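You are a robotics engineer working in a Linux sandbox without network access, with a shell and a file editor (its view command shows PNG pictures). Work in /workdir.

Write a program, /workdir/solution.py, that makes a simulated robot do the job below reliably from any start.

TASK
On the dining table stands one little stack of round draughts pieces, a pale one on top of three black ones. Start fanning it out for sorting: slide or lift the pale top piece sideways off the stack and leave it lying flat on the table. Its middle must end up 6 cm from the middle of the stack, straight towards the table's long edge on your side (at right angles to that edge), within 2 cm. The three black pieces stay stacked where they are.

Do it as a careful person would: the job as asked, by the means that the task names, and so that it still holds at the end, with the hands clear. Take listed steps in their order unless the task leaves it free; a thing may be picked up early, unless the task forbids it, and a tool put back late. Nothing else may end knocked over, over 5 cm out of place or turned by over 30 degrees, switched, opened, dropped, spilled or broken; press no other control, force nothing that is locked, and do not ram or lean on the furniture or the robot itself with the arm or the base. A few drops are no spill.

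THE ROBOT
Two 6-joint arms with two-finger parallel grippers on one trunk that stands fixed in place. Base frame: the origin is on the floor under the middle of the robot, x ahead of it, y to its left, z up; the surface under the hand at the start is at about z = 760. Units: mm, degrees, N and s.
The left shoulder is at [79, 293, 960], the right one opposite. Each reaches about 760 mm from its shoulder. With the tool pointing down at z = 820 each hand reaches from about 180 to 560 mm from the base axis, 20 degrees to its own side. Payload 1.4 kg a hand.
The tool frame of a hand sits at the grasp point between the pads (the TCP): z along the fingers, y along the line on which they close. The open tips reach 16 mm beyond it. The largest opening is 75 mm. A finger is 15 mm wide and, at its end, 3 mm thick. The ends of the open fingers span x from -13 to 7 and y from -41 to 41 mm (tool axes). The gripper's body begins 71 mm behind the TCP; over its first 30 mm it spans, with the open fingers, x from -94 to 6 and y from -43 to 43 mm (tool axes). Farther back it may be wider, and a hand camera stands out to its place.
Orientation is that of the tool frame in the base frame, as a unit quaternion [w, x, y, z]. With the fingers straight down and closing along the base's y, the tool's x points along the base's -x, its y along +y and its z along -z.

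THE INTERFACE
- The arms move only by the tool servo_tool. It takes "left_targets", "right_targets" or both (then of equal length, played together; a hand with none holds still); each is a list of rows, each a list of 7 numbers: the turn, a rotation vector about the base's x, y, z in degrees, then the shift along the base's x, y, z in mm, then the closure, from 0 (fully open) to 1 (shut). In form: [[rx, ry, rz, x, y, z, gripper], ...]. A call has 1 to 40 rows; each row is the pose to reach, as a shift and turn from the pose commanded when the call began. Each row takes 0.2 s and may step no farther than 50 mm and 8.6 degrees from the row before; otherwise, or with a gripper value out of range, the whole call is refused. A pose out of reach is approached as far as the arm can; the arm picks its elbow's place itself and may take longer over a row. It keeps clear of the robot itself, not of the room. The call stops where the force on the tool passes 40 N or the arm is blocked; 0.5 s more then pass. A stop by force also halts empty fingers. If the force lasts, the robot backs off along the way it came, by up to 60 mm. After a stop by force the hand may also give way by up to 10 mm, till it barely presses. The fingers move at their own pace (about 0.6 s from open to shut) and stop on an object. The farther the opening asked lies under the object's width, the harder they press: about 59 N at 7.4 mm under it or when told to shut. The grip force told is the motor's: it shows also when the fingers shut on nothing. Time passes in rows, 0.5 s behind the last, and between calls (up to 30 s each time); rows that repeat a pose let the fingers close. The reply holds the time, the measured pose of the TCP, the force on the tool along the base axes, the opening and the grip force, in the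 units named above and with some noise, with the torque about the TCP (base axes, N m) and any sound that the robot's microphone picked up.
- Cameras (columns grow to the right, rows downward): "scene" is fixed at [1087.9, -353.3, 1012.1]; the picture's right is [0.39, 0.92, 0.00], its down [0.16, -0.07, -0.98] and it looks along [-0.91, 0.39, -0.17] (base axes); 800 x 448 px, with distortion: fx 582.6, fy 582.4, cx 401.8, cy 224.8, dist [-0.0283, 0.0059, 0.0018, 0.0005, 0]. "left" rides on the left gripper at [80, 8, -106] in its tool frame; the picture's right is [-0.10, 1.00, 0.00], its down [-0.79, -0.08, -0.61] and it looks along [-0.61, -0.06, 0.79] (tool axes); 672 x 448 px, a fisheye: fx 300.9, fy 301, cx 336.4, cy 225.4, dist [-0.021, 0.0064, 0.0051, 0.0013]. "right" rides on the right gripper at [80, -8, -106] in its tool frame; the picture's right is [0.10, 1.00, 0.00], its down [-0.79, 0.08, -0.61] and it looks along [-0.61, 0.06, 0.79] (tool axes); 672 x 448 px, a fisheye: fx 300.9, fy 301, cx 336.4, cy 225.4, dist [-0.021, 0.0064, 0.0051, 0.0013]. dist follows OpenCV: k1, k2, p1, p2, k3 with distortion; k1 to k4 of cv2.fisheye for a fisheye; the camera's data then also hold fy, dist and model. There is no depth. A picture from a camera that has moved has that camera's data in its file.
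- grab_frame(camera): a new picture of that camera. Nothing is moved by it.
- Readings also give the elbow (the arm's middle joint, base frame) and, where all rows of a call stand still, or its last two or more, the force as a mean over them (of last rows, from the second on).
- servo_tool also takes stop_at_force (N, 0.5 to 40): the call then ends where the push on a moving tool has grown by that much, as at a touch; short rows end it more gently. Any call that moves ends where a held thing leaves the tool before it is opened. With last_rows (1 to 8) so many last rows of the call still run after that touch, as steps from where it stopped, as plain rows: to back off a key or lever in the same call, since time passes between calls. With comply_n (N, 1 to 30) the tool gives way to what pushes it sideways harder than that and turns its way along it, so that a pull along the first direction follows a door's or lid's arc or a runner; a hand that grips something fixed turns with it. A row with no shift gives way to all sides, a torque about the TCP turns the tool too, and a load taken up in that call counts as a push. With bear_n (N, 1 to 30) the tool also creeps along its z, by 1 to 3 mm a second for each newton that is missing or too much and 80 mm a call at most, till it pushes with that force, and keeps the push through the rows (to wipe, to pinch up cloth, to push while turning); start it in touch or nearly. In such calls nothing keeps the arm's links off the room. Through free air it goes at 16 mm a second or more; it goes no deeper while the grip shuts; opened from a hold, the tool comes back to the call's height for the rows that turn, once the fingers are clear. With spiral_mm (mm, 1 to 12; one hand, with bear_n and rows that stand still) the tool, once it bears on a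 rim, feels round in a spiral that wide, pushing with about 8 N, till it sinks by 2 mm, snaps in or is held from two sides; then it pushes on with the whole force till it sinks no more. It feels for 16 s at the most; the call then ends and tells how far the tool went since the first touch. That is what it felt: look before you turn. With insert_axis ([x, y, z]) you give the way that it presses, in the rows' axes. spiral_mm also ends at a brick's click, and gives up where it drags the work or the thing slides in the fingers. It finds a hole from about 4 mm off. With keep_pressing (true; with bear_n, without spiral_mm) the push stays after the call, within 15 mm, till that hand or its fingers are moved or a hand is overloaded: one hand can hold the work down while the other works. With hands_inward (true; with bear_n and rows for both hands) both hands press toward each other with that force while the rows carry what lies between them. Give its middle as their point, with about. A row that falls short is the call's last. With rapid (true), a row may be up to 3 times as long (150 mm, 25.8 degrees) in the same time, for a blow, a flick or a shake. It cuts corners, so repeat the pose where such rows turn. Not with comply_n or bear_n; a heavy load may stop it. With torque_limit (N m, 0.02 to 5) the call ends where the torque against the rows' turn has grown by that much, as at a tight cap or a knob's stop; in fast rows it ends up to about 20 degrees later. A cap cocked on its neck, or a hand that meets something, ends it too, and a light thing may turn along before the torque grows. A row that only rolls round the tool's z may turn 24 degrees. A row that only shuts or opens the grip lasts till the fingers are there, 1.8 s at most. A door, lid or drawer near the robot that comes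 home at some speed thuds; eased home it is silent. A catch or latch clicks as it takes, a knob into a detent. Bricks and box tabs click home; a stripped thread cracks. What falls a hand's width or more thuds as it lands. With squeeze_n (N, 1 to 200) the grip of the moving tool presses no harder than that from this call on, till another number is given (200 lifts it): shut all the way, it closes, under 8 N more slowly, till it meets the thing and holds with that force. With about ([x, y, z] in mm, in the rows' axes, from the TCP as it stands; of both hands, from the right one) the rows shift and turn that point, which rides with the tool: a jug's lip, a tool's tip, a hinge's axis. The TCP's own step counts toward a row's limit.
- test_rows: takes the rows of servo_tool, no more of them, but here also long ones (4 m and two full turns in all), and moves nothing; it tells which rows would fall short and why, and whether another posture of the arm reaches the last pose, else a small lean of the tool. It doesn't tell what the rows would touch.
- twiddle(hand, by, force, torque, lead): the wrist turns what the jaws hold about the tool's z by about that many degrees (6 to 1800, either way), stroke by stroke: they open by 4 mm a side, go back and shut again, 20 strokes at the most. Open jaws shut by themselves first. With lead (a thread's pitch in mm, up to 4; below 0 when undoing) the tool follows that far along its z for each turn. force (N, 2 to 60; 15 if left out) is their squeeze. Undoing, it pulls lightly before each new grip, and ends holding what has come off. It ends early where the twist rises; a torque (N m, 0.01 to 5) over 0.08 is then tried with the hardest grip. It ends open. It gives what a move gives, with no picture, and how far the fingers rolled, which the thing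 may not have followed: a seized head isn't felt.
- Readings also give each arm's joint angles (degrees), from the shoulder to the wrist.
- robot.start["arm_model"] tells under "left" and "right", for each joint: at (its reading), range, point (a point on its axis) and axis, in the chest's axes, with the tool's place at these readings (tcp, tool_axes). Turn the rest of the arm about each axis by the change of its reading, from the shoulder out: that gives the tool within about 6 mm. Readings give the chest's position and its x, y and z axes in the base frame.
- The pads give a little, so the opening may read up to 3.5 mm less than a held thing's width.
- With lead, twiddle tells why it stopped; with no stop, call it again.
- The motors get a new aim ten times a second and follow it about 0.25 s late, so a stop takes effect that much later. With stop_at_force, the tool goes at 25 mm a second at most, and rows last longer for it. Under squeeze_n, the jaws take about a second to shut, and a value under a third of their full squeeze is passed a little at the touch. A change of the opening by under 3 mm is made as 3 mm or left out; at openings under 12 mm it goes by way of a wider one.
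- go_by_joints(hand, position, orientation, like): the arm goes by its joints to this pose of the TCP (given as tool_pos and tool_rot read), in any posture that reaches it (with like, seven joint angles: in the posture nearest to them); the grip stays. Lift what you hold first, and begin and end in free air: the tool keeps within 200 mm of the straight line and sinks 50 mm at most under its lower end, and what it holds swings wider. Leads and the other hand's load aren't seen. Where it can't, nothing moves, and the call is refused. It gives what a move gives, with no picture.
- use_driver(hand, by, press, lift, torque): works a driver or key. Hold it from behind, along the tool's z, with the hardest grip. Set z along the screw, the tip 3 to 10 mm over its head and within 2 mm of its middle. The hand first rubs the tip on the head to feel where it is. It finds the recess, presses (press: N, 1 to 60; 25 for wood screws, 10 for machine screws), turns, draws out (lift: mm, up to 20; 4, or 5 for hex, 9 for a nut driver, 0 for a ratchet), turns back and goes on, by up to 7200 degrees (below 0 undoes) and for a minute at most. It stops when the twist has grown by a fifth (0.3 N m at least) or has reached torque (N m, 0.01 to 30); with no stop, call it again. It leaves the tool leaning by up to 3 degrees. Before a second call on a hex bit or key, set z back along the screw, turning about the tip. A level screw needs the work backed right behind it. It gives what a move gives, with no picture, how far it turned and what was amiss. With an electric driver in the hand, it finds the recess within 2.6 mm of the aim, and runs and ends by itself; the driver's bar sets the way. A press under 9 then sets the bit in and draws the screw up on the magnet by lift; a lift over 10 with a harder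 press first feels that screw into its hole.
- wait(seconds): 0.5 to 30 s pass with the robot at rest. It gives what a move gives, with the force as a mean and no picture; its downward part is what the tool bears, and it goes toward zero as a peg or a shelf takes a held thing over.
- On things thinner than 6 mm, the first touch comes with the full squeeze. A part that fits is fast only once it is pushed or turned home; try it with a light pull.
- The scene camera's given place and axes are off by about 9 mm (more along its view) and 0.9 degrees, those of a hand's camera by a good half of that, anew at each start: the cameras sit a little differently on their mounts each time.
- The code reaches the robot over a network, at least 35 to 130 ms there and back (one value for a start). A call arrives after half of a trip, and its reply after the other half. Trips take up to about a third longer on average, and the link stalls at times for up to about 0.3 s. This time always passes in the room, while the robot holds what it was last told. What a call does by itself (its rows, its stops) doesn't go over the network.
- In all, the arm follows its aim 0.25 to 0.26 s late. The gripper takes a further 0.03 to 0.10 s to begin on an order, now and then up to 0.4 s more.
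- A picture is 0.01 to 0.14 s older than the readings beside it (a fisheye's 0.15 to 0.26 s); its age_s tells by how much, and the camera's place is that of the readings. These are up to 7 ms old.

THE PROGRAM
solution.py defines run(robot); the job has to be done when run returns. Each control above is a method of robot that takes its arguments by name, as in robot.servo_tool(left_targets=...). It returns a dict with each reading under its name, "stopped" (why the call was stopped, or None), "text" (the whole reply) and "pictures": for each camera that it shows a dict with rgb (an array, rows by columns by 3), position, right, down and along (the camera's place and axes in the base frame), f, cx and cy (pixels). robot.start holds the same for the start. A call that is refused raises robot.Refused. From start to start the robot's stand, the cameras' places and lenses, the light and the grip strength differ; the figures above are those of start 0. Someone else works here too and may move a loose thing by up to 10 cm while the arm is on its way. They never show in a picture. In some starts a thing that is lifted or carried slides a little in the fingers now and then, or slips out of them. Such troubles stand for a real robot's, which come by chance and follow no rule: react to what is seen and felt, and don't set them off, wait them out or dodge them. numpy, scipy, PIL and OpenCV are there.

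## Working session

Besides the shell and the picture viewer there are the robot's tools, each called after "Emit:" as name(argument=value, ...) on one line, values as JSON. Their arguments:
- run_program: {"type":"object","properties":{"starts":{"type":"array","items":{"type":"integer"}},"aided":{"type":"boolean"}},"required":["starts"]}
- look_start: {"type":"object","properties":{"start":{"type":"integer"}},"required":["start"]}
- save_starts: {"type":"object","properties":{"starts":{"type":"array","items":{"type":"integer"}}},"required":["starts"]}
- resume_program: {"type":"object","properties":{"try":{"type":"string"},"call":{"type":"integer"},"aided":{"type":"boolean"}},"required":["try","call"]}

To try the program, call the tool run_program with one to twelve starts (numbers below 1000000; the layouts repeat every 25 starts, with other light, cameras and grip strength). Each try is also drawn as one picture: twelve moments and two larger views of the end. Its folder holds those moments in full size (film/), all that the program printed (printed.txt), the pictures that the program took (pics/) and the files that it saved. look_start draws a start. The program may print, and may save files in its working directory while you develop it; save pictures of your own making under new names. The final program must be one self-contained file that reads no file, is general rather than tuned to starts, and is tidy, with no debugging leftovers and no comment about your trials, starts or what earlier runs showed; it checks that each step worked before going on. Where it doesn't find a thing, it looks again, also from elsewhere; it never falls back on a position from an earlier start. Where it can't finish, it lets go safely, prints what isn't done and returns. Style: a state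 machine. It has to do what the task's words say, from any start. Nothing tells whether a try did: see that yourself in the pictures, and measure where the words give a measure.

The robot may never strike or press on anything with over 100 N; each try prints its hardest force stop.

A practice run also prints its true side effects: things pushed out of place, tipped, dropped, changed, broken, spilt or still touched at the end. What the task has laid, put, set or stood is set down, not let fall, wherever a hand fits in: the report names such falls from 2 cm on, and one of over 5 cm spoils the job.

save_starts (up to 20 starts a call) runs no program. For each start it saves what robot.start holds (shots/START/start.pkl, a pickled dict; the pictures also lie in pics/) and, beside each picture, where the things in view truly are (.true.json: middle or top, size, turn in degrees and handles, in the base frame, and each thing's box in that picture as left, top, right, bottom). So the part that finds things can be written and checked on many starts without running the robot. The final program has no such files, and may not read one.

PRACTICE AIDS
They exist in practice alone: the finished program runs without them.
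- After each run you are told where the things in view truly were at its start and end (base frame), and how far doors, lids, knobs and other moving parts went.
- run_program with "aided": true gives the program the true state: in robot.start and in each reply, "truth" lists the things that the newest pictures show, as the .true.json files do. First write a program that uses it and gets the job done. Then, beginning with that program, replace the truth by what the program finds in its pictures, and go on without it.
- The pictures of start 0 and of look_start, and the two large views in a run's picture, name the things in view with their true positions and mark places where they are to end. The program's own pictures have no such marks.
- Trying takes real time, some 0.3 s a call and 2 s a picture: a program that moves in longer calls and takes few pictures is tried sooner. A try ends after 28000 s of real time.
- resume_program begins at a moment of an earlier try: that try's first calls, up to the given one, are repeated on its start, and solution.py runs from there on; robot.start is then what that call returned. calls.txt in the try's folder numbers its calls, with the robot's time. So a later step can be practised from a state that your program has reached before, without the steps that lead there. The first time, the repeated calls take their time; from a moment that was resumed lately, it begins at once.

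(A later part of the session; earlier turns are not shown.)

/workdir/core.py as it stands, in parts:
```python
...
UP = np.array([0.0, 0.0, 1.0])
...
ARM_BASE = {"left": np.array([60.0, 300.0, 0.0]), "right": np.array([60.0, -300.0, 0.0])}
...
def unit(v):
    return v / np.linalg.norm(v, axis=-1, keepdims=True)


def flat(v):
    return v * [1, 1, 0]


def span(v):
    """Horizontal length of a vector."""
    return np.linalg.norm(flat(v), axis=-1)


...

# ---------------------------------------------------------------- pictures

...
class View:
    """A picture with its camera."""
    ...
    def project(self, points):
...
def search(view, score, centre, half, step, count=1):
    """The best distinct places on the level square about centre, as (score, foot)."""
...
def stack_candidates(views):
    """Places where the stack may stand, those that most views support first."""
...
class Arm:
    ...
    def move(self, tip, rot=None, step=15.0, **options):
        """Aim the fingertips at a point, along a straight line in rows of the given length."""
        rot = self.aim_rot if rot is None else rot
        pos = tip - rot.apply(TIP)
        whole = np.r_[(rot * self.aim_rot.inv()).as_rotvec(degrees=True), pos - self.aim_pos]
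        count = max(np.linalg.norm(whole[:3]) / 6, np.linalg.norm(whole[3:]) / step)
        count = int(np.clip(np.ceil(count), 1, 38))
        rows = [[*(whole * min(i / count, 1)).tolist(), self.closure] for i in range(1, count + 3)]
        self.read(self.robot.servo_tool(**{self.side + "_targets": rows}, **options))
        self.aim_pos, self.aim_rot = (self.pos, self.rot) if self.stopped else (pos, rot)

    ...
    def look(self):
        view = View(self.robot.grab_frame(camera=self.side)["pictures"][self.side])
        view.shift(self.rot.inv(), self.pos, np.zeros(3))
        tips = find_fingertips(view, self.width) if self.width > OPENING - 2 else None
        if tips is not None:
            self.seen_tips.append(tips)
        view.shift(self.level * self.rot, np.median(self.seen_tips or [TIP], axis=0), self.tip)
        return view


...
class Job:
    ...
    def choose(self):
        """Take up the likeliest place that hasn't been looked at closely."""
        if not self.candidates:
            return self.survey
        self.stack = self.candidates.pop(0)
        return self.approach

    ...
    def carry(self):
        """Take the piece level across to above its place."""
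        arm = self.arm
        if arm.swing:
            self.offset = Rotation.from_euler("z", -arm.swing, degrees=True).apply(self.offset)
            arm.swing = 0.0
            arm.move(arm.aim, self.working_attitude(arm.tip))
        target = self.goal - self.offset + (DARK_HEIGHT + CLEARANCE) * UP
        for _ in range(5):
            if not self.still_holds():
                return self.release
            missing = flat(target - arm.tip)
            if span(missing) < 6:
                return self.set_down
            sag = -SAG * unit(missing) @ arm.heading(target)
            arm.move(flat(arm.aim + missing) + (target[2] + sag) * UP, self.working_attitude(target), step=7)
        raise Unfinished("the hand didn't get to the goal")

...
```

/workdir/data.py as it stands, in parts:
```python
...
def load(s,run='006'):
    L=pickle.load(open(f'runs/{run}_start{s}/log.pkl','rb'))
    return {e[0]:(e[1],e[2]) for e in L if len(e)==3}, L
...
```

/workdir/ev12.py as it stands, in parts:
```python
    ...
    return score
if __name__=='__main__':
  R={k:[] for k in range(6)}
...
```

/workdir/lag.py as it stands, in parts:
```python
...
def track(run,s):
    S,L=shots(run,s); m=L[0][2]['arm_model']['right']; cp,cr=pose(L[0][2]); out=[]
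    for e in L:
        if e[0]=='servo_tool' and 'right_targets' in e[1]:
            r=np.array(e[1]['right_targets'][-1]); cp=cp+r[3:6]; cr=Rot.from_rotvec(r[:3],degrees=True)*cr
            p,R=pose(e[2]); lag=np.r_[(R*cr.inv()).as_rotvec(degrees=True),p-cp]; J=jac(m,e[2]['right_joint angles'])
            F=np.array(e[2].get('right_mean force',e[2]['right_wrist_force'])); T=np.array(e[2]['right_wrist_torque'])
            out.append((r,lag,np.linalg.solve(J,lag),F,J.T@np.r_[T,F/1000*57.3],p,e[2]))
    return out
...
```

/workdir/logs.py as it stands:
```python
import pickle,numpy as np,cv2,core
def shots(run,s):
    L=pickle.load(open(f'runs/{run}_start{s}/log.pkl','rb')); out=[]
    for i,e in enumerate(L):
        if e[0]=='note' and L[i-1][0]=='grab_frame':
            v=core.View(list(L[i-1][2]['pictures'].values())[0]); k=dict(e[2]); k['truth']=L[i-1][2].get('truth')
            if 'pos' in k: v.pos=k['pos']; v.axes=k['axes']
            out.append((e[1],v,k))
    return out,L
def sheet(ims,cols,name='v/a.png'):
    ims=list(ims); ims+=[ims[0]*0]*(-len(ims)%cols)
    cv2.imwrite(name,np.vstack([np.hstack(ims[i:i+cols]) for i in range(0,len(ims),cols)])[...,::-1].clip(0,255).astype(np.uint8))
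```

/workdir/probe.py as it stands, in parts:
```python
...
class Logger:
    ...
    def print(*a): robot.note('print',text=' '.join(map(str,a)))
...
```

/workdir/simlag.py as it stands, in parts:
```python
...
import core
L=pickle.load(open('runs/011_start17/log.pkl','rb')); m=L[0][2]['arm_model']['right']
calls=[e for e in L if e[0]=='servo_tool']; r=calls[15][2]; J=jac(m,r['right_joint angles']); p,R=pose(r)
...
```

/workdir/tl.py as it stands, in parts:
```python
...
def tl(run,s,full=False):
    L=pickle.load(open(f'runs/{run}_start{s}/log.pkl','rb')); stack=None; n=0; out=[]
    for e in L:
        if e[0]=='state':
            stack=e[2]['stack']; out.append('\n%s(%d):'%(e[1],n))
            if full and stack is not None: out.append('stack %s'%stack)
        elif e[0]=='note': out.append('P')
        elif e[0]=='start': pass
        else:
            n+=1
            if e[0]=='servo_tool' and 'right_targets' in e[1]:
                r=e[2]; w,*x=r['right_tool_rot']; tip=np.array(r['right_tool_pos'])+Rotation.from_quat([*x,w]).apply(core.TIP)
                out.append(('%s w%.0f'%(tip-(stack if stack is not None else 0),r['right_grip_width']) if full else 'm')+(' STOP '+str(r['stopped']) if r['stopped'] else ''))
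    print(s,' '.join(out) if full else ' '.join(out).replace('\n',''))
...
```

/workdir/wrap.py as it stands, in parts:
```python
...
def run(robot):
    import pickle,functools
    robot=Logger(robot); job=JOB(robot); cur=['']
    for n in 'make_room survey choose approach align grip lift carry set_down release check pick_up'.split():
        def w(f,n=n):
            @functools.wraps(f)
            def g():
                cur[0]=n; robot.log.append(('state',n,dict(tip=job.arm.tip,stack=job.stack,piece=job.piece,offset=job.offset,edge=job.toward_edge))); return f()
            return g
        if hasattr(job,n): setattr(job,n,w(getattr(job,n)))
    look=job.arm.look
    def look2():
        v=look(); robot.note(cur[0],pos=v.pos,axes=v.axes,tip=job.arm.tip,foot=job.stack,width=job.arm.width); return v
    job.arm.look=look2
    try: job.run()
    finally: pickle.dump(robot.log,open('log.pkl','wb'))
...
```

Emit:
run_program(starts=[26,27,28,29,30,31,32,33,34,35,36,37])

```text
start 26: the program ran to its end; ended at 53 s after 37 calls; force stops 0; side effects: none; picture: runs/013_start26/film.png
truly, at the start (base frame, mm): pale draughts piece middle [424.0, 85.0, 791.0], turned -135.0 degrees; dining table top [382.0, 28.0, 760.0], turned -135.0 degrees; dark draughts piece middle [424.0, 85.0, 782.0], turned -135.0 degrees; dark draughts piece middle [424.0, 85.0, 773.0], turned -135.0 degrees; dark draughts piece middle [424.0, 85.0, 764.0], turned -135.0 degrees; lighter trigger middle [233.0, 357.0, 789.0], slid to -0.0 (shut 0.0, open 4.0); long gas lighter middle [256.0, 341.0, 772.0], turned -35.0 degrees; lantern wick knob middle [712.0, 108.0, 782.0], turned to 0.0 degrees (shut 0.0, open 120.0); bread roll middle [661.0, -272.0, 791.0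]; double-one domino middle [100.0, 449.0, 764.0], turned 134.0 degrees; storm lantern globe middle [770.0, 148.0, 881.0], slid to -0.0 (shut 0.0, open 40.0); storm lantern middle [771.0, 149.0, 924.0], turned -55.0 degrees; double-five domino middle [133.0, 510.0, 764.0], turned 121.0 degrees
truly, at the end (base frame, mm): pale draughts piece middle [384.0, 43.0, 764.0], turned -135.0 degrees; dining table top [382.0, 28.0, 760.0], turned -135.0 degrees; dark draughts piece middle [424.0, 85.0, 782.0], turned -135.0 degrees; dark draughts piece middle [424.0, 85.0, 773.0], turned -135.0 degrees; dark draughts piece middle [424.0, 85.0, 764.0], turned -135.0 degrees; lighter trigger middle [233.0, 357.0, 789.0], slid to -0.0 (shut 0.0, open 4.0); long gas lighter middle [256.0, 341.0, 772.0], turned -35.0 degrees; double-one domino middle [100.0, 449.0, 764.0], turned 134.0 degrees; double-five domino middle [133.0, 510.0, 764.0], turned 121.0 degrees; pale draughts piece middle [274.0, 607.0, 776.0], turned 139.0 degrees; three-one domino middle [88.0, 509.0, 764.0], turned 102.0 degrees; double-three domino middle [53.0, 482.0, 764.0], turned -85.0 degrees; two-one domino middle [118.0, 574.0, 764.0], turned 116.0 degrees; pale draughts piece middle [271.0, 659.0, 776.0], turned -146.0 degrees; one-blank domino middle [79.0, 573.0, 764.0], turned 107.0 degrees; five-four domino middle [41.0, 547.0, 764.0], turned -80.0 degrees
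truly, parts that move: lighter trigger slides from 0 (shut) to 4 (open) mm: -0 at the start, -0 to -0 on the way, -0 at the end; lantern wick knob turns from 0 (shut) to 120 (open) degrees: 0 at the start, 0 to 0 on the way, 0 at the end; storm lantern globe slides from 0 (shut) to 40 (open) mm: -0 at the start, -0 to -0 on the way, -0 at the end
Done: the pale piece lies flat, 60 mm from the stack and 4 mm from its goal.

start 27: the program ran to its end; ended at 61 s after 46 calls; force stops 0; side effects: none; picture: runs/013_start27/film.png
truly, at the start (base frame, mm): pale draughts piece middle [460.0, 49.0, 791.0], turned -135.0 degrees; dining table top [417.0, -7.0, 760.0], turned -135.0 degrees; dark draughts piece middle [460.0, 49.0, 782.0], turned -135.0 degrees; lighter trigger middle [268.0, 321.0, 789.0], slid to -0.0 (shut 0.0, open 4.0); long gas lighter middle [291.0, 305.0, 772.0], turned -35.0 degrees; dark draughts piece middle [460.0, 49.0, 773.0], turned -135.0 degrees; dark draughts piece middle [460.0, 49.0, 764.0], turned -135.0 degrees; double-one domino middle [136.0, 413.0, 764.0], turned 134.0 degrees; double-five domino middle [168.0, 475.0, 764.0], turned 121.0 degrees; double-three domino middle [88.0, 446.0, 764.0], turned -85.0 degrees; three-one domino middle [124.0, 474.0, 764.0], turned 102.0 degrees; two-one domino middle [154.0, 539.0, 764.0], turned 116.0 degrees
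truly, at the end (base frame, mm): pale draughts piece middle [418.0, 9.0, 764.0], turned -135.0 degrees; dining table top [417.0, -7.0, 760.0], turned -135.0 degrees; dark draughts piece middle [459.0, 49.0, 782.0], turned -135.0 degrees; dark draughts piece middle [460.0, 49.0, 773.0], turned -135.0 degrees; dark draughts piece middle [460.0, 49.0, 764.0], turned -135.0 degrees; lighter trigger middle [268.0, 321.0, 789.0], slid to -0.0 (shut 0.0, open 4.0); long gas lighter middle [291.0, 305.0, 772.0], turned -35.0 degrees; double-five domino middle [168.0, 475.0, 764.0], turned 121.0 degrees; double-one domino middle [136.0, 413.0, 764.0], turned 134.0 degrees; pale draughts piece middle [310.0, 571.0, 776.0], turned 139.0 degrees; three-one domino middle [124.0, 474.0, 764.0], turned 102.0 degrees; two-one domino middle [154.0, 539.0, 764.0], turned 116.0 degrees; double-three domino middle [88.0, 446.0, 764.0], turned -85.0 degrees; pale draughts piece middle [306.0, 624.0, 776.0], turned -146.0 degrees; one-blank domino middle [115.0, 537.0, 764.0], turned 107.0 degrees; pale draughts piece middle [359.0, 628.0, 776.0], turned 162.0 degrees
truly, parts that move: lighter trigger slides from 0 (shut) to 4 (open) mm: -0 at the start, -0 to -0 on the way, -0 at the end; lantern wick knob turns from 0 (shut) to 120 (open) degrees: 0 at the start, 0 to 0 on the way, 0 at the end
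Done: the pale piece lies flat, 59 mm from the stack and 1 mm from its goal.

start 28: the program ran to its end; ended at 51 s after 37 calls; force stops 0; side effects: none; picture: runs/013_start28/film.png
truly, at the start (base frame, mm): pale draughts piece middle [495.0, 14.0, 791.0], turned -135.0 degrees; dining table top [453.0, -42.0, 760.0], turned -135.0 degrees; dark draughts piece middle [495.0, 14.0, 782.0], turned -135.0 degrees; lighter trigger middle [303.0, 286.0, 789.0], slid to -0.0 (shut 0.0, open 4.0); dark draughts piece middle [495.0, 14.0, 773.0], turned -135.0 degrees; dark draughts piece middle [495.0, 14.0, 764.0], turned -135.0 degrees; long gas lighter middle [326.0, 270.0, 772.0], turned -35.0 degrees; three-two domino middle [136.0, 316.0, 764.0], turned -120.0 degrees; double-one domino middle [171.0, 378.0, 764.0], turned 134.0 degrees; five-one domino middle [116.0, 353.0, 764.0], turned -134.0 degrees; double-five domino middle [204.0, 440.0, 764.0], turned 121.0 degrees; double-three domino middle [123.0, 411.0, 764.0], turned -85.0 degrees; three-one domino middle [159.0, 438.0, 764.0], turned 102.0 degrees; bread roll middle [732.0, -343.0, 791.0]
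truly, at the end (base frame, mm): pale draughts piece middle [456.0, -28.0, 764.0], turned -135.0 degrees; dining table top [453.0, -42.0, 760.0], turned -135.0 degrees; dark draughts piece middle [495.0, 14.0, 782.0], turned -135.0 degrees; dark draughts piece middle [495.0, 14.0, 773.0], turned -135.0 degrees; dark draughts piece middle [495.0, 14.0, 764.0], turned -135.0 degrees; lighter trigger middle [303.0, 286.0, 789.0], slid to -0.0 (shut 0.0, open 4.0); long gas lighter middle [326.0, 270.0, 772.0], turned -35.0 degrees; double-five domino middle [204.0, 440.0, 764.0], turned 121.0 degrees; double-one domino middle [171.0, 378.0, 764.0], turned 134.0 degrees; three-one domino middle [159.0, 438.0, 764.0], turned 102.0 degrees; pale draughts piece middle [345.0, 536.0, 776.0], turned 139.0 degrees; two-one domino middle [189.0, 504.0, 764.0], turned 116.0 degrees; double-three domino middle [123.0, 411.0, 764.0], turned -85.0 degrees; three-two domino middle [136.0, 316.0, 764.0], turned -120.0 degrees; five-one domino middle [116.0, 353.0, 764.0], turned -134.0 degrees; one-blank domino middle [150.0, 502.0, 764.0], turned 107.0 degrees
truly, parts that move: lighter trigger slides from 0 (shut) to 4 (open) mm: -0 at the start, -0 to -0 on the way, -0 at the end
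Done: the pale piece lies flat, 57 mm from the stack and 3 mm from its goal.

start 29: the program ran to its end; ended at 66 s after 49 calls; force stops 0; side effects: none; picture: runs/013_start29/film.png
truly, at the start (base frame, mm): pale draughts piece middle [424.0, 85.0, 791.0], turned -135.0 degrees; dining table top [382.0, 28.0, 760.0], turned -135.0 degrees; dark draughts piece middle [424.0, 85.0, 782.0], turned -135.0 degrees; dark draughts piece middle [424.0, 85.0, 773.0], turned -135.0 degrees; lighter trigger middle [233.0, 357.0, 789.0], slid to -0.0 (shut 0.0, open 4.0); dark draughts piece middle [424.0, 85.0, 764.0], turned -135.0 degrees; long gas lighter middle [256.0, 341.0, 772.0], turned -35.0 degrees; bread roll middle [661.0, -272.0, 791.0]; double-one domino middle [100.0, 449.0, 764.0], turned 134.0 degrees; double-five domino middle [133.0, 510.0, 764.0], turned 121.0 degrees; bread tray middle [742.0, -276.0, 782.0], turned -45.0 degrees; lantern wick knob middle [712.0, 108.0, 782.0], turned to 0.0 degrees (shut 0.0, open 120.0); three-one domino middle [88.0, 509.0, 764.0], turned 102.0 degrees; double-three domino middle [53.0, 482.0, 764.0], turned -85.0 degrees; pale draughts piece middle [275.0, 607.0, 776.0], turned 139.0 degrees
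truly, at the end (base frame, mm): pale draughts piece middle [386.0, 43.0, 764.0], turned -135.0 degrees; dining table top [382.0, 28.0, 760.0], turned -135.0 degrees; dark draughts piece middle [424.0, 85.0, 782.0], turned -135.0 degrees; dark draughts piece middle [424.0, 85.0, 773.0], turned -135.0 degrees; dark draughts piece middle [424.0, 85.0, 764.0], turned -135.0 degrees; lighter trigger middle [233.0, 357.0, 789.0], slid to -0.0 (shut 0.0, open 4.0); long gas lighter middle [256.0, 341.0, 772.0], turned -35.0 degrees; double-one domino middle [100.0, 449.0, 764.0], turned 134.0 degrees; double-five domino middle [133.0, 510.0, 764.0], turned 121.0 degrees; pale draughts piece middle [275.0, 607.0, 776.0], turned 139.0 degrees; three-one domino middle [88.0, 509.0, 764.0], turned 102.0 degrees; double-three domino middle [53.0, 482.0, 764.0], turned -85.0 degrees; two-one domino middle [118.0, 574.0, 764.0], turned 116.0 degrees; pale draughts piece middle [271.0, 659.0, 776.0], turned -146.0 degrees; pale draughts piece middle [324.0, 663.0, 776.0], turned 162.0 degrees; one-blank domino middle [79.0, 573.0, 764.0], turned 107.0 degrees
truly, parts that move: lighter trigger slides from 0 (shut) to 4 (open) mm: -0 at the start, -0 to -0 on the way, -0 at the end; lantern wick knob turns from 0 (shut) to 120 (open) degrees: 0 at the start, 0 to 0 on the way, 0 at the end
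Done: the pale piece lies flat, 58 mm from the stack and 5 mm from its goal.

start 30: the program ran to its end; ended at 51 s after 37 calls; force stops 0; side effects: none; picture: runs/013_start30/film.png
truly, at the start (base frame, mm): pale draughts piece middle [460.0, 49.0, 791.0], turned -135.0 degrees; dining table top [417.0, -7.0, 760.0], turned -135.0 degrees; dark draughts piece middle [460.0, 49.0, 782.0], turned -135.0 degrees; dark draughts piece middle [460.0, 49.0, 773.0], turned -135.0 degrees; dark draughts piece middle [460.0, 49.0, 764.0], turned -135.0 degrees; lighter trigger middle [268.0, 321.0, 789.0], slid to -0.0 (shut 0.0, open 4.0); long gas lighter middle [291.0, 305.0, 772.0], turned -35.0 degrees; three-two domino middle [100.0, 351.0, 764.0], turned -120.0 degrees; double-one domino middle [136.0, 413.0, 764.0], turned 134.0 degrees; double-five domino middle [168.0, 475.0, 764.0], turned 121.0 degrees
truly, at the end (base frame, mm): pale draughts piece middle [417.0, 10.0, 764.0], turned -135.0 degrees; dining table top [417.0, -7.0, 760.0], turned -135.0 degrees; dark draughts piece middle [459.0, 49.0, 782.0], turned -135.0 degrees; dark draughts piece middle [460.0, 49.0, 773.0], turned -135.0 degrees; dark draughts piece middle [460.0, 49.0, 764.0], turned -135.0 degrees; lighter trigger middle [268.0, 321.0, 789.0], slid to -0.0 (shut 0.0, open 4.0); long gas lighter middle [291.0, 305.0, 772.0], turned -35.0 degrees; double-five domino middle [168.0, 475.0, 764.0], turned 121.0 degrees; double-one domino middle [136.0, 413.0, 764.0], turned 134.0 degrees; pale draughts piece middle [310.0, 571.0, 776.0], turned 139.0 degrees; three-two domino middle [100.0, 351.0, 764.0], turned -120.0 degrees; three-one domino middle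 [124.0, 474.0, 764.0], turned 102.0 degrees; two-one domino middle [154.0, 539.0, 764.0], turned 116.0 degrees; double-three domino middle [88.0, 446.0, 764.0], turned -85.0 degrees; one-blank domino middle [115.0, 537.0, 764.0], turned 107.0 degrees; pale draughts piece middle [306.0, 624.0, 776.0], turned -146.0 degrees
truly, parts that move: lighter trigger slides from 0 (shut) to 4 (open) mm: -0 at the start, -0 to -0 on the way, -0 at the end; lantern wick knob turns from 0 (shut) to 120 (open) degrees: 0 at the start, 0 to 0 on the way, 0 at the end
Done: the pale piece lies flat, 60 mm from the stack and 2 mm from its goal.

start 31: the program ran to its end; ended at 52 s after 38 calls; force stops 0; side effects: none; picture: runs/013_start31/film.png
truly, at the start (base frame, mm): pale draughts piece middle [495.0, 14.0, 791.0], turned -135.0 degrees; dining table top [453.0, -42.0, 760.0], turned -135.0 degrees; dark draughts piece middle [495.0, 14.0, 782.0], turned -135.0 degrees; lighter trigger middle [303.0, 286.0, 789.0], slid to -0.0 (shut 0.0, open 4.0); long gas lighter middle [326.0, 270.0, 772.0], turned -35.0 degrees; dark draughts piece middle [495.0, 14.0, 773.0], turned -135.0 degrees; dark draughts piece middle [495.0, 14.0, 764.0], turned -135.0 degrees; double-one domino middle [171.0, 378.0, 764.0], turned 134.0 degrees; double-five domino middle [204.0, 440.0, 764.0], turned 121.0 degrees; three-one domino middle [159.0, 438.0, 764.0], turned 102.0 degrees; two-one domino middle [189.0, 504.0, 764.0], turned 116.0 degrees
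truly, at the end (base frame, mm): pale draughts piece middle [453.0, -26.0, 764.0], turned -135.0 degrees; dining table top [453.0, -42.0, 760.0], turned -135.0 degrees; dark draughts piece middle [495.0, 14.0, 782.0], turned -135.0 degrees; dark draughts piece middle [495.0, 14.0, 773.0], turned -135.0 degrees; dark draughts piece middle [495.0, 14.0, 764.0], turned -135.0 degrees; lighter trigger middle [303.0, 286.0, 789.0], slid to -0.0 (shut 0.0, open 4.0); long gas lighter middle [326.0, 270.0, 772.0], turned -35.0 degrees; double-five domino middle [204.0, 440.0, 764.0], turned 121.0 degrees; double-one domino middle [171.0, 378.0, 764.0], turned 134.0 degrees; three-one domino middle [159.0, 438.0, 764.0], turned 102.0 degrees; pale draughts piece middle [345.0, 536.0, 776.0], turned 139.0 degrees; two-one domino middle [189.0, 504.0, 764.0], turned 116.0 degrees; three-two domino middle [136.0, 316.0, 764.0], turned -120.0 degrees; double-three domino middle [123.0, 411.0, 764.0], turned -85.0 degrees; one-blank domino middle [150.0, 502.0, 764.0], turned 107.0 degrees; pale draughts piece middle [341.0, 589.0, 776.0], turned -146.0 degrees
truly, parts that move: lighter trigger slides from 0 (shut) to 4 (open) mm: -0 at the start, -0 to -0 on the way, -0 at the end; lantern wick knob turns from 0 (shut) to 120 (open) degrees: 0 at the start, 0 to 0 on the way, 0 at the end
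Done: the pale piece lies flat, 57 mm from the stack and 3 mm from its goal.

start 32: the program ran to its end; ended at 59 s after 46 calls; force stops 0; side effects: none; picture: runs/013_start32/film.png
truly, at the start (base frame, mm): pale draughts piece middle [424.0, 85.0, 791.0], turned -135.0 degrees; dining table top [382.0, 28.0, 760.0], turned -135.0 degrees; dark draughts piece middle [424.0, 85.0, 782.0], turned -135.0 degrees; dark draughts piece middle [424.0, 85.0, 773.0], turned -135.0 degrees; dark draughts piece middle [424.0, 85.0, 764.0], turned -135.0 degrees; lighter trigger middle [233.0, 357.0, 789.0], slid to -0.0 (shut 0.0, open 4.0); long gas lighter middle [256.0, 341.0, 772.0], turned -35.0 degrees; lantern wick knob middle [712.0, 108.0, 782.0], turned to 0.0 degrees (shut 0.0, open 120.0); storm lantern globe middle [770.0, 148.0, 881.0], slid to -0.0 (shut 0.0, open 40.0); storm lantern middle [771.0, 148.0, 924.0], turned -55.0 degrees; double-one domino middle [100.0, 449.0, 764.0], turned 134.0 degrees; short candle middle [700.0, 460.0, 845.0], turned -135.0 degrees; tall candle middle [594.0, 566.0, 880.0], turned -135.0 degrees; double-five domino middle [133.0, 510.0, 764.0], turned 121.0 degrees; short brass candlestick middle [700.0, 460.0, 791.0], turned -135.0 degrees; pale draughts piece middle [275.0, 607.0, 776.0], turned 139.0 degrees
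truly, at the end (base frame, mm): pale draughts piece middle [384.0, 45.0, 764.0], turned -135.0 degrees; dining table top [382.0, 28.0, 760.0], turned -135.0 degrees; dark draughts piece middle [424.0, 85.0, 782.0], turned -135.0 degrees; dark draughts piece middle [424.0, 85.0, 773.0], turned -135.0 degrees; dark draughts piece middle [424.0, 85.0, 764.0], turned -135.0 degrees; lighter trigger middle [233.0, 357.0, 789.0], slid to -0.0 (shut 0.0, open 4.0); long gas lighter middle [256.0, 341.0, 772.0], turned -35.0 degrees; double-one domino middle [100.0, 449.0, 764.0], turned 134.0 degrees; double-five domino middle [133.0, 510.0, 764.0], turned 121.0 degrees; pale draughts piece middle [275.0, 607.0, 776.0], turned 139.0 degrees; three-one domino middle [88.0, 509.0, 764.0], turned 102.0 degrees; two-one domino middle [118.0, 574.0, 764.0], turned 116.0 degrees; pale draughts piece middle [271.0, 659.0, 776.0], turned -146.0 degrees; pale draughts piece middle [324.0, 663.0, 776.0], turned 162.0 degrees; one-blank domino middle [79.0, 573.0, 764.0], turned 107.0 degrees; lantern wick knob middle [712.0, 108.0, 782.0], turned to 0.0 degrees (shut 0.0, open 120.0)
truly, parts that move: lighter trigger slides from 0 (shut) to 4 (open) mm: -0 at the start, -0 to -0 on the way, -0 at the end; lantern wick knob turns from 0 (shut) to 120 (open) degrees: 0 at the start, 0 to 0 on the way, 0 at the end; storm lantern globe slides from 0 (shut) to 40 (open) mm: -0 at the start, -0 to -0 on the way, -0 at the end
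Done: the pale piece lies flat, 58 mm from the stack and 2 mm from its goal.

start 33: the program ran to its end; ended at 51 s after 37 calls; force stops 0; side effects: none; picture: runs/013_start33/film.png
truly, at the start (base frame, mm): pale draughts piece middle [460.0, 50.0, 791.0], turned -135.0 degrees; dining table top [417.0, -7.0, 760.0], turned -135.0 degrees; dark draughts piece middle [460.0, 50.0, 782.0], turned -135.0 degrees; double-five domino middle [168.0, 475.0, 764.0], turned 121.0 degrees; pale draughts piece middle [310.0, 571.0, 776.0], turned 139.0 degrees; lighter trigger middle [268.0, 322.0, 789.0], slid to -0.0 (shut 0.0, open 4.0); long gas lighter middle [291.0, 305.0, 772.0], turned -35.0 degrees; two-one domino middle [154.0, 539.0, 764.0], turned 116.0 degrees; double-one domino middle [136.0, 413.0, 764.0], turned 134.0 degrees; three-one domino middle [124.0, 474.0, 764.0], turned 102.0 degrees; pale draughts piece middle [306.0, 624.0, 776.0], turned -146.0 degrees; one-blank domino middle [115.0, 537.0, 764.0], turned 107.0 degrees; double-three domino middle [88.0, 446.0, 764.0], turned -85.0 degrees; pale draughts piece middle [359.0, 628.0, 776.0], turned 162.0 degrees; five-four domino middle [77.0, 512.0, 764.0], turned -80.0 degrees; five-one domino middle [81.0, 388.0, 764.0], turned -134.0 degrees
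truly, at the end (base frame, mm): pale draughts piece middle [421.0, 8.0, 764.0], turned -135.0 degrees; dining table top [417.0, -7.0, 760.0], turned -135.0 degrees; dark draughts piece middle [460.0, 49.0, 782.0], turned -135.0 degrees; dark draughts piece middle [460.0, 49.0, 773.0], turned -135.0 degrees; dark draughts piece middle [460.0, 50.0, 764.0], turned -135.0 degrees; lighter trigger middle [268.0, 322.0, 789.0], slid to -0.0 (shut 0.0, open 4.0); long gas lighter middle [291.0, 305.0, 772.0], turned -35.0 degrees; double-five domino middle [168.0, 475.0, 764.0], turned 121.0 degrees; double-one domino middle [136.0, 413.0, 764.0], turned 134.0 degrees; pale draughts piece middle [310.0, 571.0, 776.0], turned 139.0 degrees; three-one domino middle [124.0, 474.0, 764.0], turned 102.0 degrees; two-one domino middle [154.0, 539.0, 764.0], turned 116.0 degrees; five-one domino middle [81.0, 388.0, 764.0], turned -134.0 degrees; double-three domino middle [88.0, 446.0, 764.0], turned -85.0 degrees; one-blank domino middle [115.0, 537.0, 764.0], turned 107.0 degrees; pale draughts piece middle [306.0, 624.0, 776.0], turned -146.0 degrees
truly, parts that move: lighter trigger slides from 0 (shut) to 4 (open) mm: -0 at the start, -0 to -0 on the way, -0 at the end; lantern wick knob turns from 0 (shut) to 120 (open) degrees: 0 at the start, 0 to 0 on the way, 0 at the end
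Done: the pale piece lies flat, 60 mm from the stack and 2 mm from its goal.

start 34: the program ran to its end; ended at 52 s after 36 calls; force stops 0; side effects: none; picture: runs/013_start34/film.png
truly, at the start (base frame, mm): pale draughts piece middle [495.0, 14.0, 791.0], turned -135.0 degrees; dining table top [453.0, -42.0, 760.0], turned -135.0 degrees; dark draughts piece middle [495.0, 14.0, 782.0], turned -135.0 degrees; dark draughts piece middle [495.0, 14.0, 773.0], turned -135.0 degrees; dark draughts piece middle [495.0, 14.0, 764.0], turned -135.0 degrees; lighter trigger middle [303.0, 286.0, 789.0], slid to -0.0 (shut 0.0, open 4.0); long gas lighter middle [326.0, 270.0, 772.0], turned -35.0 degrees; three-two domino middle [136.0, 316.0, 764.0], turned -120.0 degrees; double-one domino middle [171.0, 378.0, 764.0], turned 134.0 degrees; double-five domino middle [204.0, 440.0, 764.0], turned 121.0 degrees; three-one domino middle [159.0, 438.0, 764.0], turned 102.0 degrees
truly, at the end (base frame, mm): pale draughts piece middle [451.0, -24.0, 764.0], turned -135.0 degrees; dining table top [453.0, -42.0, 760.0], turned -135.0 degrees; dark draughts piece middle [495.0, 14.0, 782.0], turned -135.0 degrees; dark draughts piece middle [495.0, 14.0, 773.0], turned -135.0 degrees; dark draughts piece middle [495.0, 14.0, 764.0], turned -135.0 degrees; lighter trigger middle [303.0, 286.0, 789.0], slid to -0.0 (shut 0.0, open 4.0); long gas lighter middle [326.0, 270.0, 772.0], turned -35.0 degrees; double-five domino middle [204.0, 440.0, 764.0], turned 121.0 degrees; double-one domino middle [171.0, 378.0, 764.0], turned 134.0 degrees; three-one domino middle [159.0, 438.0, 764.0], turned 102.0 degrees; pale draughts piece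 middle [345.0, 536.0, 776.0], turned 139.0 degrees; two-one domino middle [189.0, 504.0, 764.0], turned 116.0 degrees; three-two domino middle [136.0, 316.0, 764.0], turned -120.0 degrees; double-three domino middle [123.0, 411.0, 764.0], turned -85.0 degrees; five-one domino middle [116.0, 353.0, 764.0], turned -134.0 degrees; one-blank domino middle [150.0, 502.0, 764.0], turned 107.0 degrees
truly, parts that move: lighter trigger slides from 0 (shut) to 4 (open) mm: -0 at the start, -0 to -0 on the way, -0 at the end; lantern wick knob turns from 0 (shut) to 120 (open) degrees: 0 at the start, 0 to 0 on the way, 0 at the end
Done: the pale piece lies flat, 57 mm from the stack and 9 mm from its goal.

start 35: the program ran to its end; ended at 52 s after 37 calls; force stops 0; side effects: none; picture: runs/013_start35/film.png
truly, at the start (base frame, mm): pale draughts piece middle [424.0, 85.0, 791.0], turned -135.0 degrees; dining table top [382.0, 28.0, 760.0], turned -135.0 degrees; dark draughts piece middle [424.0, 85.0, 782.0], turned -135.0 degrees; dark draughts piece middle [424.0, 85.0, 773.0], turned -135.0 degrees; dark draughts piece middle [424.0, 85.0, 764.0], turned -135.0 degrees; lighter trigger middle [233.0, 357.0, 789.0], slid to -0.0 (shut 0.0, open 4.0); long gas lighter middle [256.0, 341.0, 772.0], turned -35.0 degrees; lantern wick knob middle [712.0, 108.0, 782.0], turned to 0.0 degrees (shut 0.0, open 120.0); tall candle middle [594.0, 566.0, 880.0], turned -135.0 degrees; storm lantern globe middle [770.0, 148.0, 881.0], slid to -0.0 (shut 0.0, open 40.0); short candle middle [700.0, 460.0, 845.0], turned -135.0 degrees; pale draughts piece middle [274.0, 607.0, 776.0], turned 139.0 degrees; storm lantern middle [771.0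, 149.0, 924.0], turned -55.0 degrees; short brass candlestick middle [700.0, 460.0, 791.0], turned -135.0 degrees; tall brass candlestick middle [594.0, 566.0, 791.0], turned -135.0 degrees
truly, at the end (base frame, mm): pale draughts piece middle [384.0, 44.0, 764.0], turned -135.0 degrees; dining table top [382.0, 28.0, 760.0], turned -135.0 degrees; dark draughts piece middle [424.0, 85.0, 782.0], turned -135.0 degrees; dark draughts piece middle [424.0, 85.0, 773.0], turned -135.0 degrees; dark draughts piece middle [424.0, 85.0, 764.0], turned -135.0 degrees; lighter trigger middle [233.0, 357.0, 789.0], slid to -0.0 (shut 0.0, open 4.0); long gas lighter middle [256.0, 341.0, 772.0], turned -35.0 degrees; double-five domino middle [133.0, 510.0, 764.0], turned 121.0 degrees; pale draughts piece middle [274.0, 607.0, 776.0], turned 139.0 degrees; two-one domino middle [118.0, 574.0, 764.0], turned 116.0 degrees; pale draughts piece middle [271.0, 659.0, 776.0], turned -146.0 degrees; tall candle middle [594.0, 566.0, 880.0], turned -135.0 degrees; lantern wick knob middle [712.0, 108.0, 782.0], turned to 0.0 degrees (shut 0.0, open 120.0); tall brass candlestick middle [594.0, 566.0, 791.0], turned -135.0 degrees; draughts board middle [318.0, 743.0, 766.0], turned -41.0 degrees; storm lantern globe middle [770.0, 148.0, 881.0], slid to -0.0 (shut 0.0, open 40.0)
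truly, parts that move: lighter trigger slides from 0 (shut) to 4 (open) mm: -0 at the start, -0 to -0 on the way, -0 at the end; lantern wick knob turns from 0 (shut) to 120 (open) degrees: 0 at the start, 0 to 0 on the way, 0 at the end; storm lantern globe slides from 0 (shut) to 40 (open) mm: -0 at the start, -0 to -0 on the way, -0 at the end
Done: the pale piece lies flat, 59 mm from the stack and 3 mm from its goal.

start 36: the program ran to its end; ended at 56 s after 41 calls; force stops 0; side effects: none; picture: runs/013_start36/film.png
truly, at the start (base frame, mm): pale draughts piece middle [460.0, 49.0, 791.0], turned -135.0 degrees; dining table top [417.0, -7.0, 760.0], turned -135.0 degrees; dark draughts piece middle [460.0, 49.0, 782.0], turned -135.0 degrees; dark draughts piece middle [460.0, 49.0, 773.0], turned -135.0 degrees; dark draughts piece middle [460.0, 49.0, 764.0], turned -135.0 degrees; lighter trigger middle [268.0, 321.0, 789.0], slid to -0.0 (shut 0.0, open 4.0); long gas lighter middle [291.0, 305.0, 772.0], turned -35.0 degrees; three-two domino middle [100.0, 351.0, 764.0], turned -120.0 degrees; double-one domino middle [136.0, 413.0, 764.0], turned 134.0 degrees; bread roll middle [696.0, -308.0, 791.0]; five-one domino middle [81.0, 388.0, 764.0], turned -134.0 degrees; double-five domino middle [168.0, 475.0, 764.0], turned 121.0 degrees; lantern wick knob middle [748.0, 72.0, 782.0], turned to 0.0 degrees (shut 0.0, open 120.0); three-one domino middle [124.0, 474.0, 764.0], turned 102.0 degrees; double-three domino middle [88.0, 446.0, 764.0], turned -85.0 degrees; pale draughts piece middle [310.0, 571.0, 776.0], turned 139.0 degrees
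truly, at the end (base frame, mm): pale draughts piece middle [418.0, 10.0, 764.0], turned -132.0 degrees; dining table top [417.0, -7.0, 760.0], turned -135.0 degrees; dark draughts piece middle [459.0, 49.0, 782.0], turned -135.0 degrees; dark draughts piece middle [460.0, 49.0, 773.0], turned -135.0 degrees; dark draughts piece middle [460.0, 49.0, 764.0], turned -135.0 degrees; lighter trigger middle [268.0, 321.0, 789.0], slid to -0.0 (shut 0.0, open 4.0); long gas lighter middle [291.0, 305.0, 772.0], turned -35.0 degrees; double-five domino middle [168.0, 475.0, 764.0], turned 121.0 degrees; double-one domino middle [136.0, 413.0, 764.0], turned 134.0 degrees; pale draughts piece middle [310.0, 571.0, 776.0], turned 139.0 degrees; three-one domino middle [124.0, 474.0, 764.0], turned 102.0 degrees; three-two domino middle [100.0, 351.0, 764.0], turned -120.0 degrees; two-one domino middle [154.0, 539.0, 764.0], turned 116.0 degrees; five-one domino middle [81.0, 388.0, 764.0], turned -134.0 degrees; double-three domino middle [88.0, 446.0, 764.0], turned -85.0 degrees; pale draughts piece middle [306.0, 624.0, 776.0], turned -146.0 degrees
truly, parts that move: lighter trigger slides from 0 (shut) to 4 (open) mm: -0 at the start, -0 to -0 on the way, -0 at the end; lantern wick knob turns from 0 (shut) to 120 (open) degrees: 0 at the start, 0 to 0 on the way, 0 at the end
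Done: the pale piece lies flat, 57 mm from the stack and 3 mm from its goal.

start 37: the program ran to its end; ended at 62 s after 41 calls; force stops 0; side effects: none; picture: runs/013_start37/film.png
truly, at the start (base frame, mm): pale draughts piece middle [495.0, 14.0, 791.0], turned -135.0 degrees; dining table top [453.0, -42.0, 760.0], turned -135.0 degrees; dark draughts piece middle [495.0, 14.0, 782.0], turned -135.0 degrees; lighter trigger middle [303.0, 286.0, 789.0], slid to -0.0 (shut 0.0, open 4.0); long gas lighter middle [326.0, 270.0, 772.0], turned -35.0 degrees; dark draughts piece middle [495.0, 14.0, 773.0], turned -135.0 degrees; dark draughts piece middle [495.0, 14.0, 764.0], turned -135.0 degrees; double-one domino middle [171.0, 378.0, 764.0], turned 134.0 degrees; double-five domino middle [204.0, 440.0, 764.0], turned 121.0 degrees; three-one domino middle [159.0, 438.0, 764.0], turned 102.0 degrees
truly, at the end (base frame, mm): pale draughts piece middle [453.0, -26.0, 764.0], turned -135.0 degrees; dining table top [453.0, -42.0, 760.0], turned -135.0 degrees; dark draughts piece middle [495.0, 14.0, 782.0], turned -135.0 degrees; dark draughts piece middle [495.0, 14.0, 773.0], turned -135.0 degrees; dark draughts piece middle [495.0, 14.0, 764.0], turned -135.0 degrees; lighter trigger middle [303.0, 286.0, 789.0], slid to -0.0 (shut 0.0, open 4.0); long gas lighter middle [326.0, 270.0, 772.0], turned -35.0 degrees; double-five domino middle [204.0, 440.0, 764.0], turned 121.0 degrees; double-one domino middle [171.0, 378.0, 764.0], turned 134.0 degrees; three-one domino middle [159.0, 438.0, 764.0], turned 102.0 degrees; pale draughts piece middle [345.0, 536.0, 776.0], turned 139.0 degrees; two-one domino middle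 [189.0, 504.0, 764.0], turned 116.0 degrees; three-two domino middle [136.0, 316.0, 764.0], turned -120.0 degrees; double-three domino middle [123.0, 411.0, 764.0], turned -85.0 degrees; five-one domino middle [116.0, 353.0, 764.0], turned -134.0 degrees; one-blank domino middle [150.0, 502.0, 764.0], turned 107.0 degrees
truly, parts that move: lighter trigger slides from 0 (shut) to 4 (open) mm: -0 at the start, -0 to -0 on the way, -0 at the end; lantern wick knob turns from 0 (shut) to 120 (open) degrees: 0 at the start, 0 to 0 on the way, 0 at the end
Done: the pale piece lies flat, 56 mm from the stack and 4 mm from its goal.
```

```bash
cd /workdir && cat > margins.py <<'E'
import sys,glob,pickle,numpy as np
from scipy.spatial.transform import Rotation
from core import *
np.set_printoptions(precision=1,suppress=True,linewidth=220)
for run in sys.argv[1:]:
  for d in sorted(glob.glob(f'runs/{run}_start*'),key=lambda d:int(d.split('start')[1])):
    L=pickle.load(open(d+'/log.pkl','rb')); st=[(i,e[1],e[2]) for i,e in enumerate(L) if e[0]=='state']; names=[n for _,n,_ in st]
    D={n:(i,k) for i,n,k in st[::-1]}
    normal='make_room survey choose approach align grip lift carry set_down release check'.split()
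    line='%s %6s '%(run,d.split('start')[1])
    if 'check' not in D: print(line,names); continue
    k=D['lift'][1]; ax=unit(flat(k['stack']-ARM_BASE['right'])); A=np.array([ax,np.cross(UP,ax),UP])
    e=k['edge']; line+='edge %5.1f grip %s'%(np.degrees(np.arctan2(-e[1],-e[0]))-45,A@(k['tip']-k['stack']))
    z=lambda n:D[n][1]['tip'][2]-k['tip'][2]
    line+=' lift %4.1f carry %4.1f down %4.1f'%(z('carry'),z('set_down'),z('release')+27)
    line+=' rough %3.0f'%span(D['approach'][1]['stack']-k['stack'])
    W=[x[2]['right_grip_width'] for x in L[D['lift'][0]:D['release'][0]] if x[0]=='servo_tool']; line+=' w %.1f-%.1f'%(min(W),max(W))
    line+=' align %2d down %d'%tuple(sum(x[0]=='servo_tool' for x in L[D[a][0]:D[b][0]]) for a,b in(('align','grip'),('set_down','release')))
    F=[x[2]['right_wrist_force'][2] for x in L[D['set_down'][0]:D['release'][0]] if x[0]=='servo_tool']; line+=' F %.0f'%(F[-1]-F[0])
    print(line,'' if names==normal else names)
E
python margins.py 010 011 013
```

```text
010      0 edge  -0.1 grip [-4.2  0.4 29.1] lift 13.4 carry  7.4 down -0.2 rough  16 w 30.4-30.4 align 11 down 6 F 5 
010      1 edge   0.6 grip [-6.4 -0.2 29.5] lift 11.1 carry  9.0 down -2.7 rough  17 w 30.9-30.9 align  4 down 6 F 5 
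010      2 edge  -0.4 grip [-5.7 -0.5 29.5] lift 16.6 carry  7.3 down -1.6 rough   3 w 30.9-31.0 align 14 down 6 F 3 
010      9 edge  -1.9 grip [-8.1 -0.4 30.4] lift 16.0 carry  7.1 down -2.1 rough  13 w 30.8-30.8 align  9 down 6 F 4 
011     14 edge  -1.0 grip [-4.6 -0.1 31.1] lift  4.2 carry 12.0 down -1.9 rough  22 w 30.9-30.9 align  7 down 6 F 5 
011     15 edge  -2.1 grip [-4.9 -0.7 29.3] lift  6.3 carry 12.9 down -1.1 rough  16 w 30.4-30.9 align 11 down 6 F 4 
011     16 edge   0.1 grip [-6.6  0.5 29.6] lift  4.9 carry 11.9 down -0.6 rough  13 w 30.7-30.7 align 14 down 6 F 4 
011     17 edge  -0.8 grip [-5.4 -0.1 30.5] lift  4.3 carry 12.0 down -2.1 rough  21 w 30.8-30.8 align 19 down 6 F 4 
011     18 edge  -1.0 grip [-3.6 -0.5 30.2] lift  6.4 carry 13.4 down -1.3 rough  27 w 30.9-30.9 align  3 down 6 F 3 
011     19 edge  -0.6 grip [-5.6  0.2 30.1] lift  6.3 carry  9.8 down -1.6 rough  15 w 30.9-30.9 align  3 down 6 F 4 
011     20 edge   0.1 grip [-5.2  0.  29.2] lift  7.2 carry 12.1 down -1.6 rough  16 w 31.0-31.0 align 19 down 6 F 4 
011     21 edge  -0.5 grip [-6.2 -0.6 29.6] lift  4.4 carry 11.7 down -1.1 rough  23 w 31.0-31.0 align 13 down 6 F 6 
011     22 edge  -1.7 grip [-5.9  0.7 29.3] lift  4.8 carry 13.0 down -1.8 rough  20 w 30.8-30.8 align 16 down 6 F 6 
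011     23 edge   1.1 grip [-5.3 -0.2 30. ] lift  7.9 carry 12.8 down -2.5 rough  13 w 31.0-31.0 align  8 down 7 F 6 
011     24 edge  -0.5 grip [-5.  -0.2 33.1] lift  5.1 carry 11.0 down -1.6 rough  29 w 30.9-30.9 align  6 down 6 F 4 
011     25 edge   0.6 grip [-5.6  0.2 30.5] lift  6.1 carry  8.5 down -1.8 rough  39 w 29.0-30.0 align 13 down 6 F 4 
013     26 edge  -0.7 grip [-5.3 -0.2 29.8] lift  8.1 carry 10.0 down -2.2 rough  27 w 31.0-31.0 align  4 down 6 F 5 
013     27 edge  -1.1 grip [-5.6 -0.1 29.4] lift  7.3 carry  9.1 down -1.6 rough   2 w 30.8-30.8 align 12 down 6 F 5 
013     28 edge   1.3 grip [-5.  -0.2 30. ] lift  6.3 carry 10.3 down -1.9 rough  12 w 30.4-30.4 align  4 down 6 F 4 
013     29 edge   2.5 grip [-6.6  0.3 31.1] lift  4.6 carry 11.0 down -2.4 rough  38 w 30.8-30.8 align 16 down 6 F 2 
013     30 edge  -0.0 grip [-4.8  0.6 29. ] lift  5.0 carry  9.9 down -0.5 rough  11 w 30.9-30.9 align  5 down 6 F 6 
013     31 edge   0.3 grip [-5.3 -0.4 30.4] lift  6.5 carry  9.8 down -2.6 rough  18 w 30.6-30.6 align  5 down 6 F 4 
013     32 edge   0.3 grip [-8.7  0.4 31.3] lift  5.1 carry 10.7 down -1.7 rough   8 w 30.9-30.9 align 13 down 6 F 4 
013     33 edge  -0.9 grip [-6.3 -0.4 30. ] lift  5.3 carry 11.4 down -0.8 rough  22 w 30.9-30.9 align  5 down 6 F 4 
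013     34 edge  -2.4 grip [-4.6  0.6 29.9] lift  4.2 carry 10.0 down -2.2 rough  15 w 30.8-30.8 align  4 down 6 F 4 
013     35 edge  -0.7 grip [-3.4 -0.2 29.6] lift  4.2 carry 10.5 down -1.7 rough   2 w 31.0-31.0 align  5 down 6 F 5 
013     36 edge   0.8 grip [-6.4 -0.2 31.3] lift  6.2 carry  8.9 down -1.8 rough  25 w 30.7-30.8 align  7 down 6 F 2 
013     37 edge  -1.1 grip [-5.2 -0.  30.1] lift  8.4 carry  9.7 down -1.6 rough 393 w 30.6-30.6 align  5 down 6 F 4 ['make_room', 'survey', 'choose', 'approach', 'choose', 'approach', 'align', 'grip', 'lift', 'carry', 'set_down', 'release', 'check']
```

```bash
cd /workdir && cat > cand.py <<'E'
from logs import *
from core import *
import sys,glob
np.set_printoptions(precision=0,suppress=True,linewidth=220)
def allviews(run,s):
    S,L=shots(run,s); V=[View(p) for p in L[0][2]['pictures'].values()]; names=list(L[0][2]['pictures'])
    V+= [S[0][1]]+[View(e[2]['pictures']['scene']) for e in L if e[0]=='grab_frame' and e[1]['camera']=='scene'][:1]
    true=[e[2]['stack'] for e in L if e[0]=='state' and e[1]=='lift'][0]
    return V,true,names
if __name__=='__main__':
    V,true,names=allviews('013',37); print(names,true); ims=[]
    for v in V:
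        P=search(v,stack_score,np.array([430.,0,760]),340,4,3); print([(round(float(s),2),p[:2]) for s,p in P]); im=v.rgb.copy()
        for s,p in P:
            u=v.project(p+[0,0,20]).astype(int); cv2.circle(im,tuple(map(int,u)),18,(0,255,0),1); cv2.putText(im,'%.2f'%s,(int(u[0])+18,int(u[1])),0,.5,(0,255,0),1)
        ims.append(cv2.resize(im,(672,448)))
    print(stack_candidates(V)); sheet(ims,2)
E
python cand.py
```

```text
['scene', 'right', 'left'] [496.  24. 764.]
[(0.71, array([262., 340.])), (0.55, array([206., -76.])), (0.49, array([ 410., -284.]))]
[(0.65, array([510.,  32.])), (0.17, array([ 326., -144.])), (0.13, array([318., 340.]))]
[(0.24, array([306., 280.])), (0.22, array([254., 316.])), (0.2, array([194., 340.]))]
[(0.65, array([498.,  32.])), (0.21, array([162., -40.])), (0.18, array([290., 340.]))]
[(0.71, array([262., 340.])), (0.55, array([206., -76.])), (0.49, array([ 422., -296.]))]
[array([262., 340., 760.]), array([510.,  32., 760.]), array([206., -76., 760.]), array([ 422., -296.,  760.])]
```

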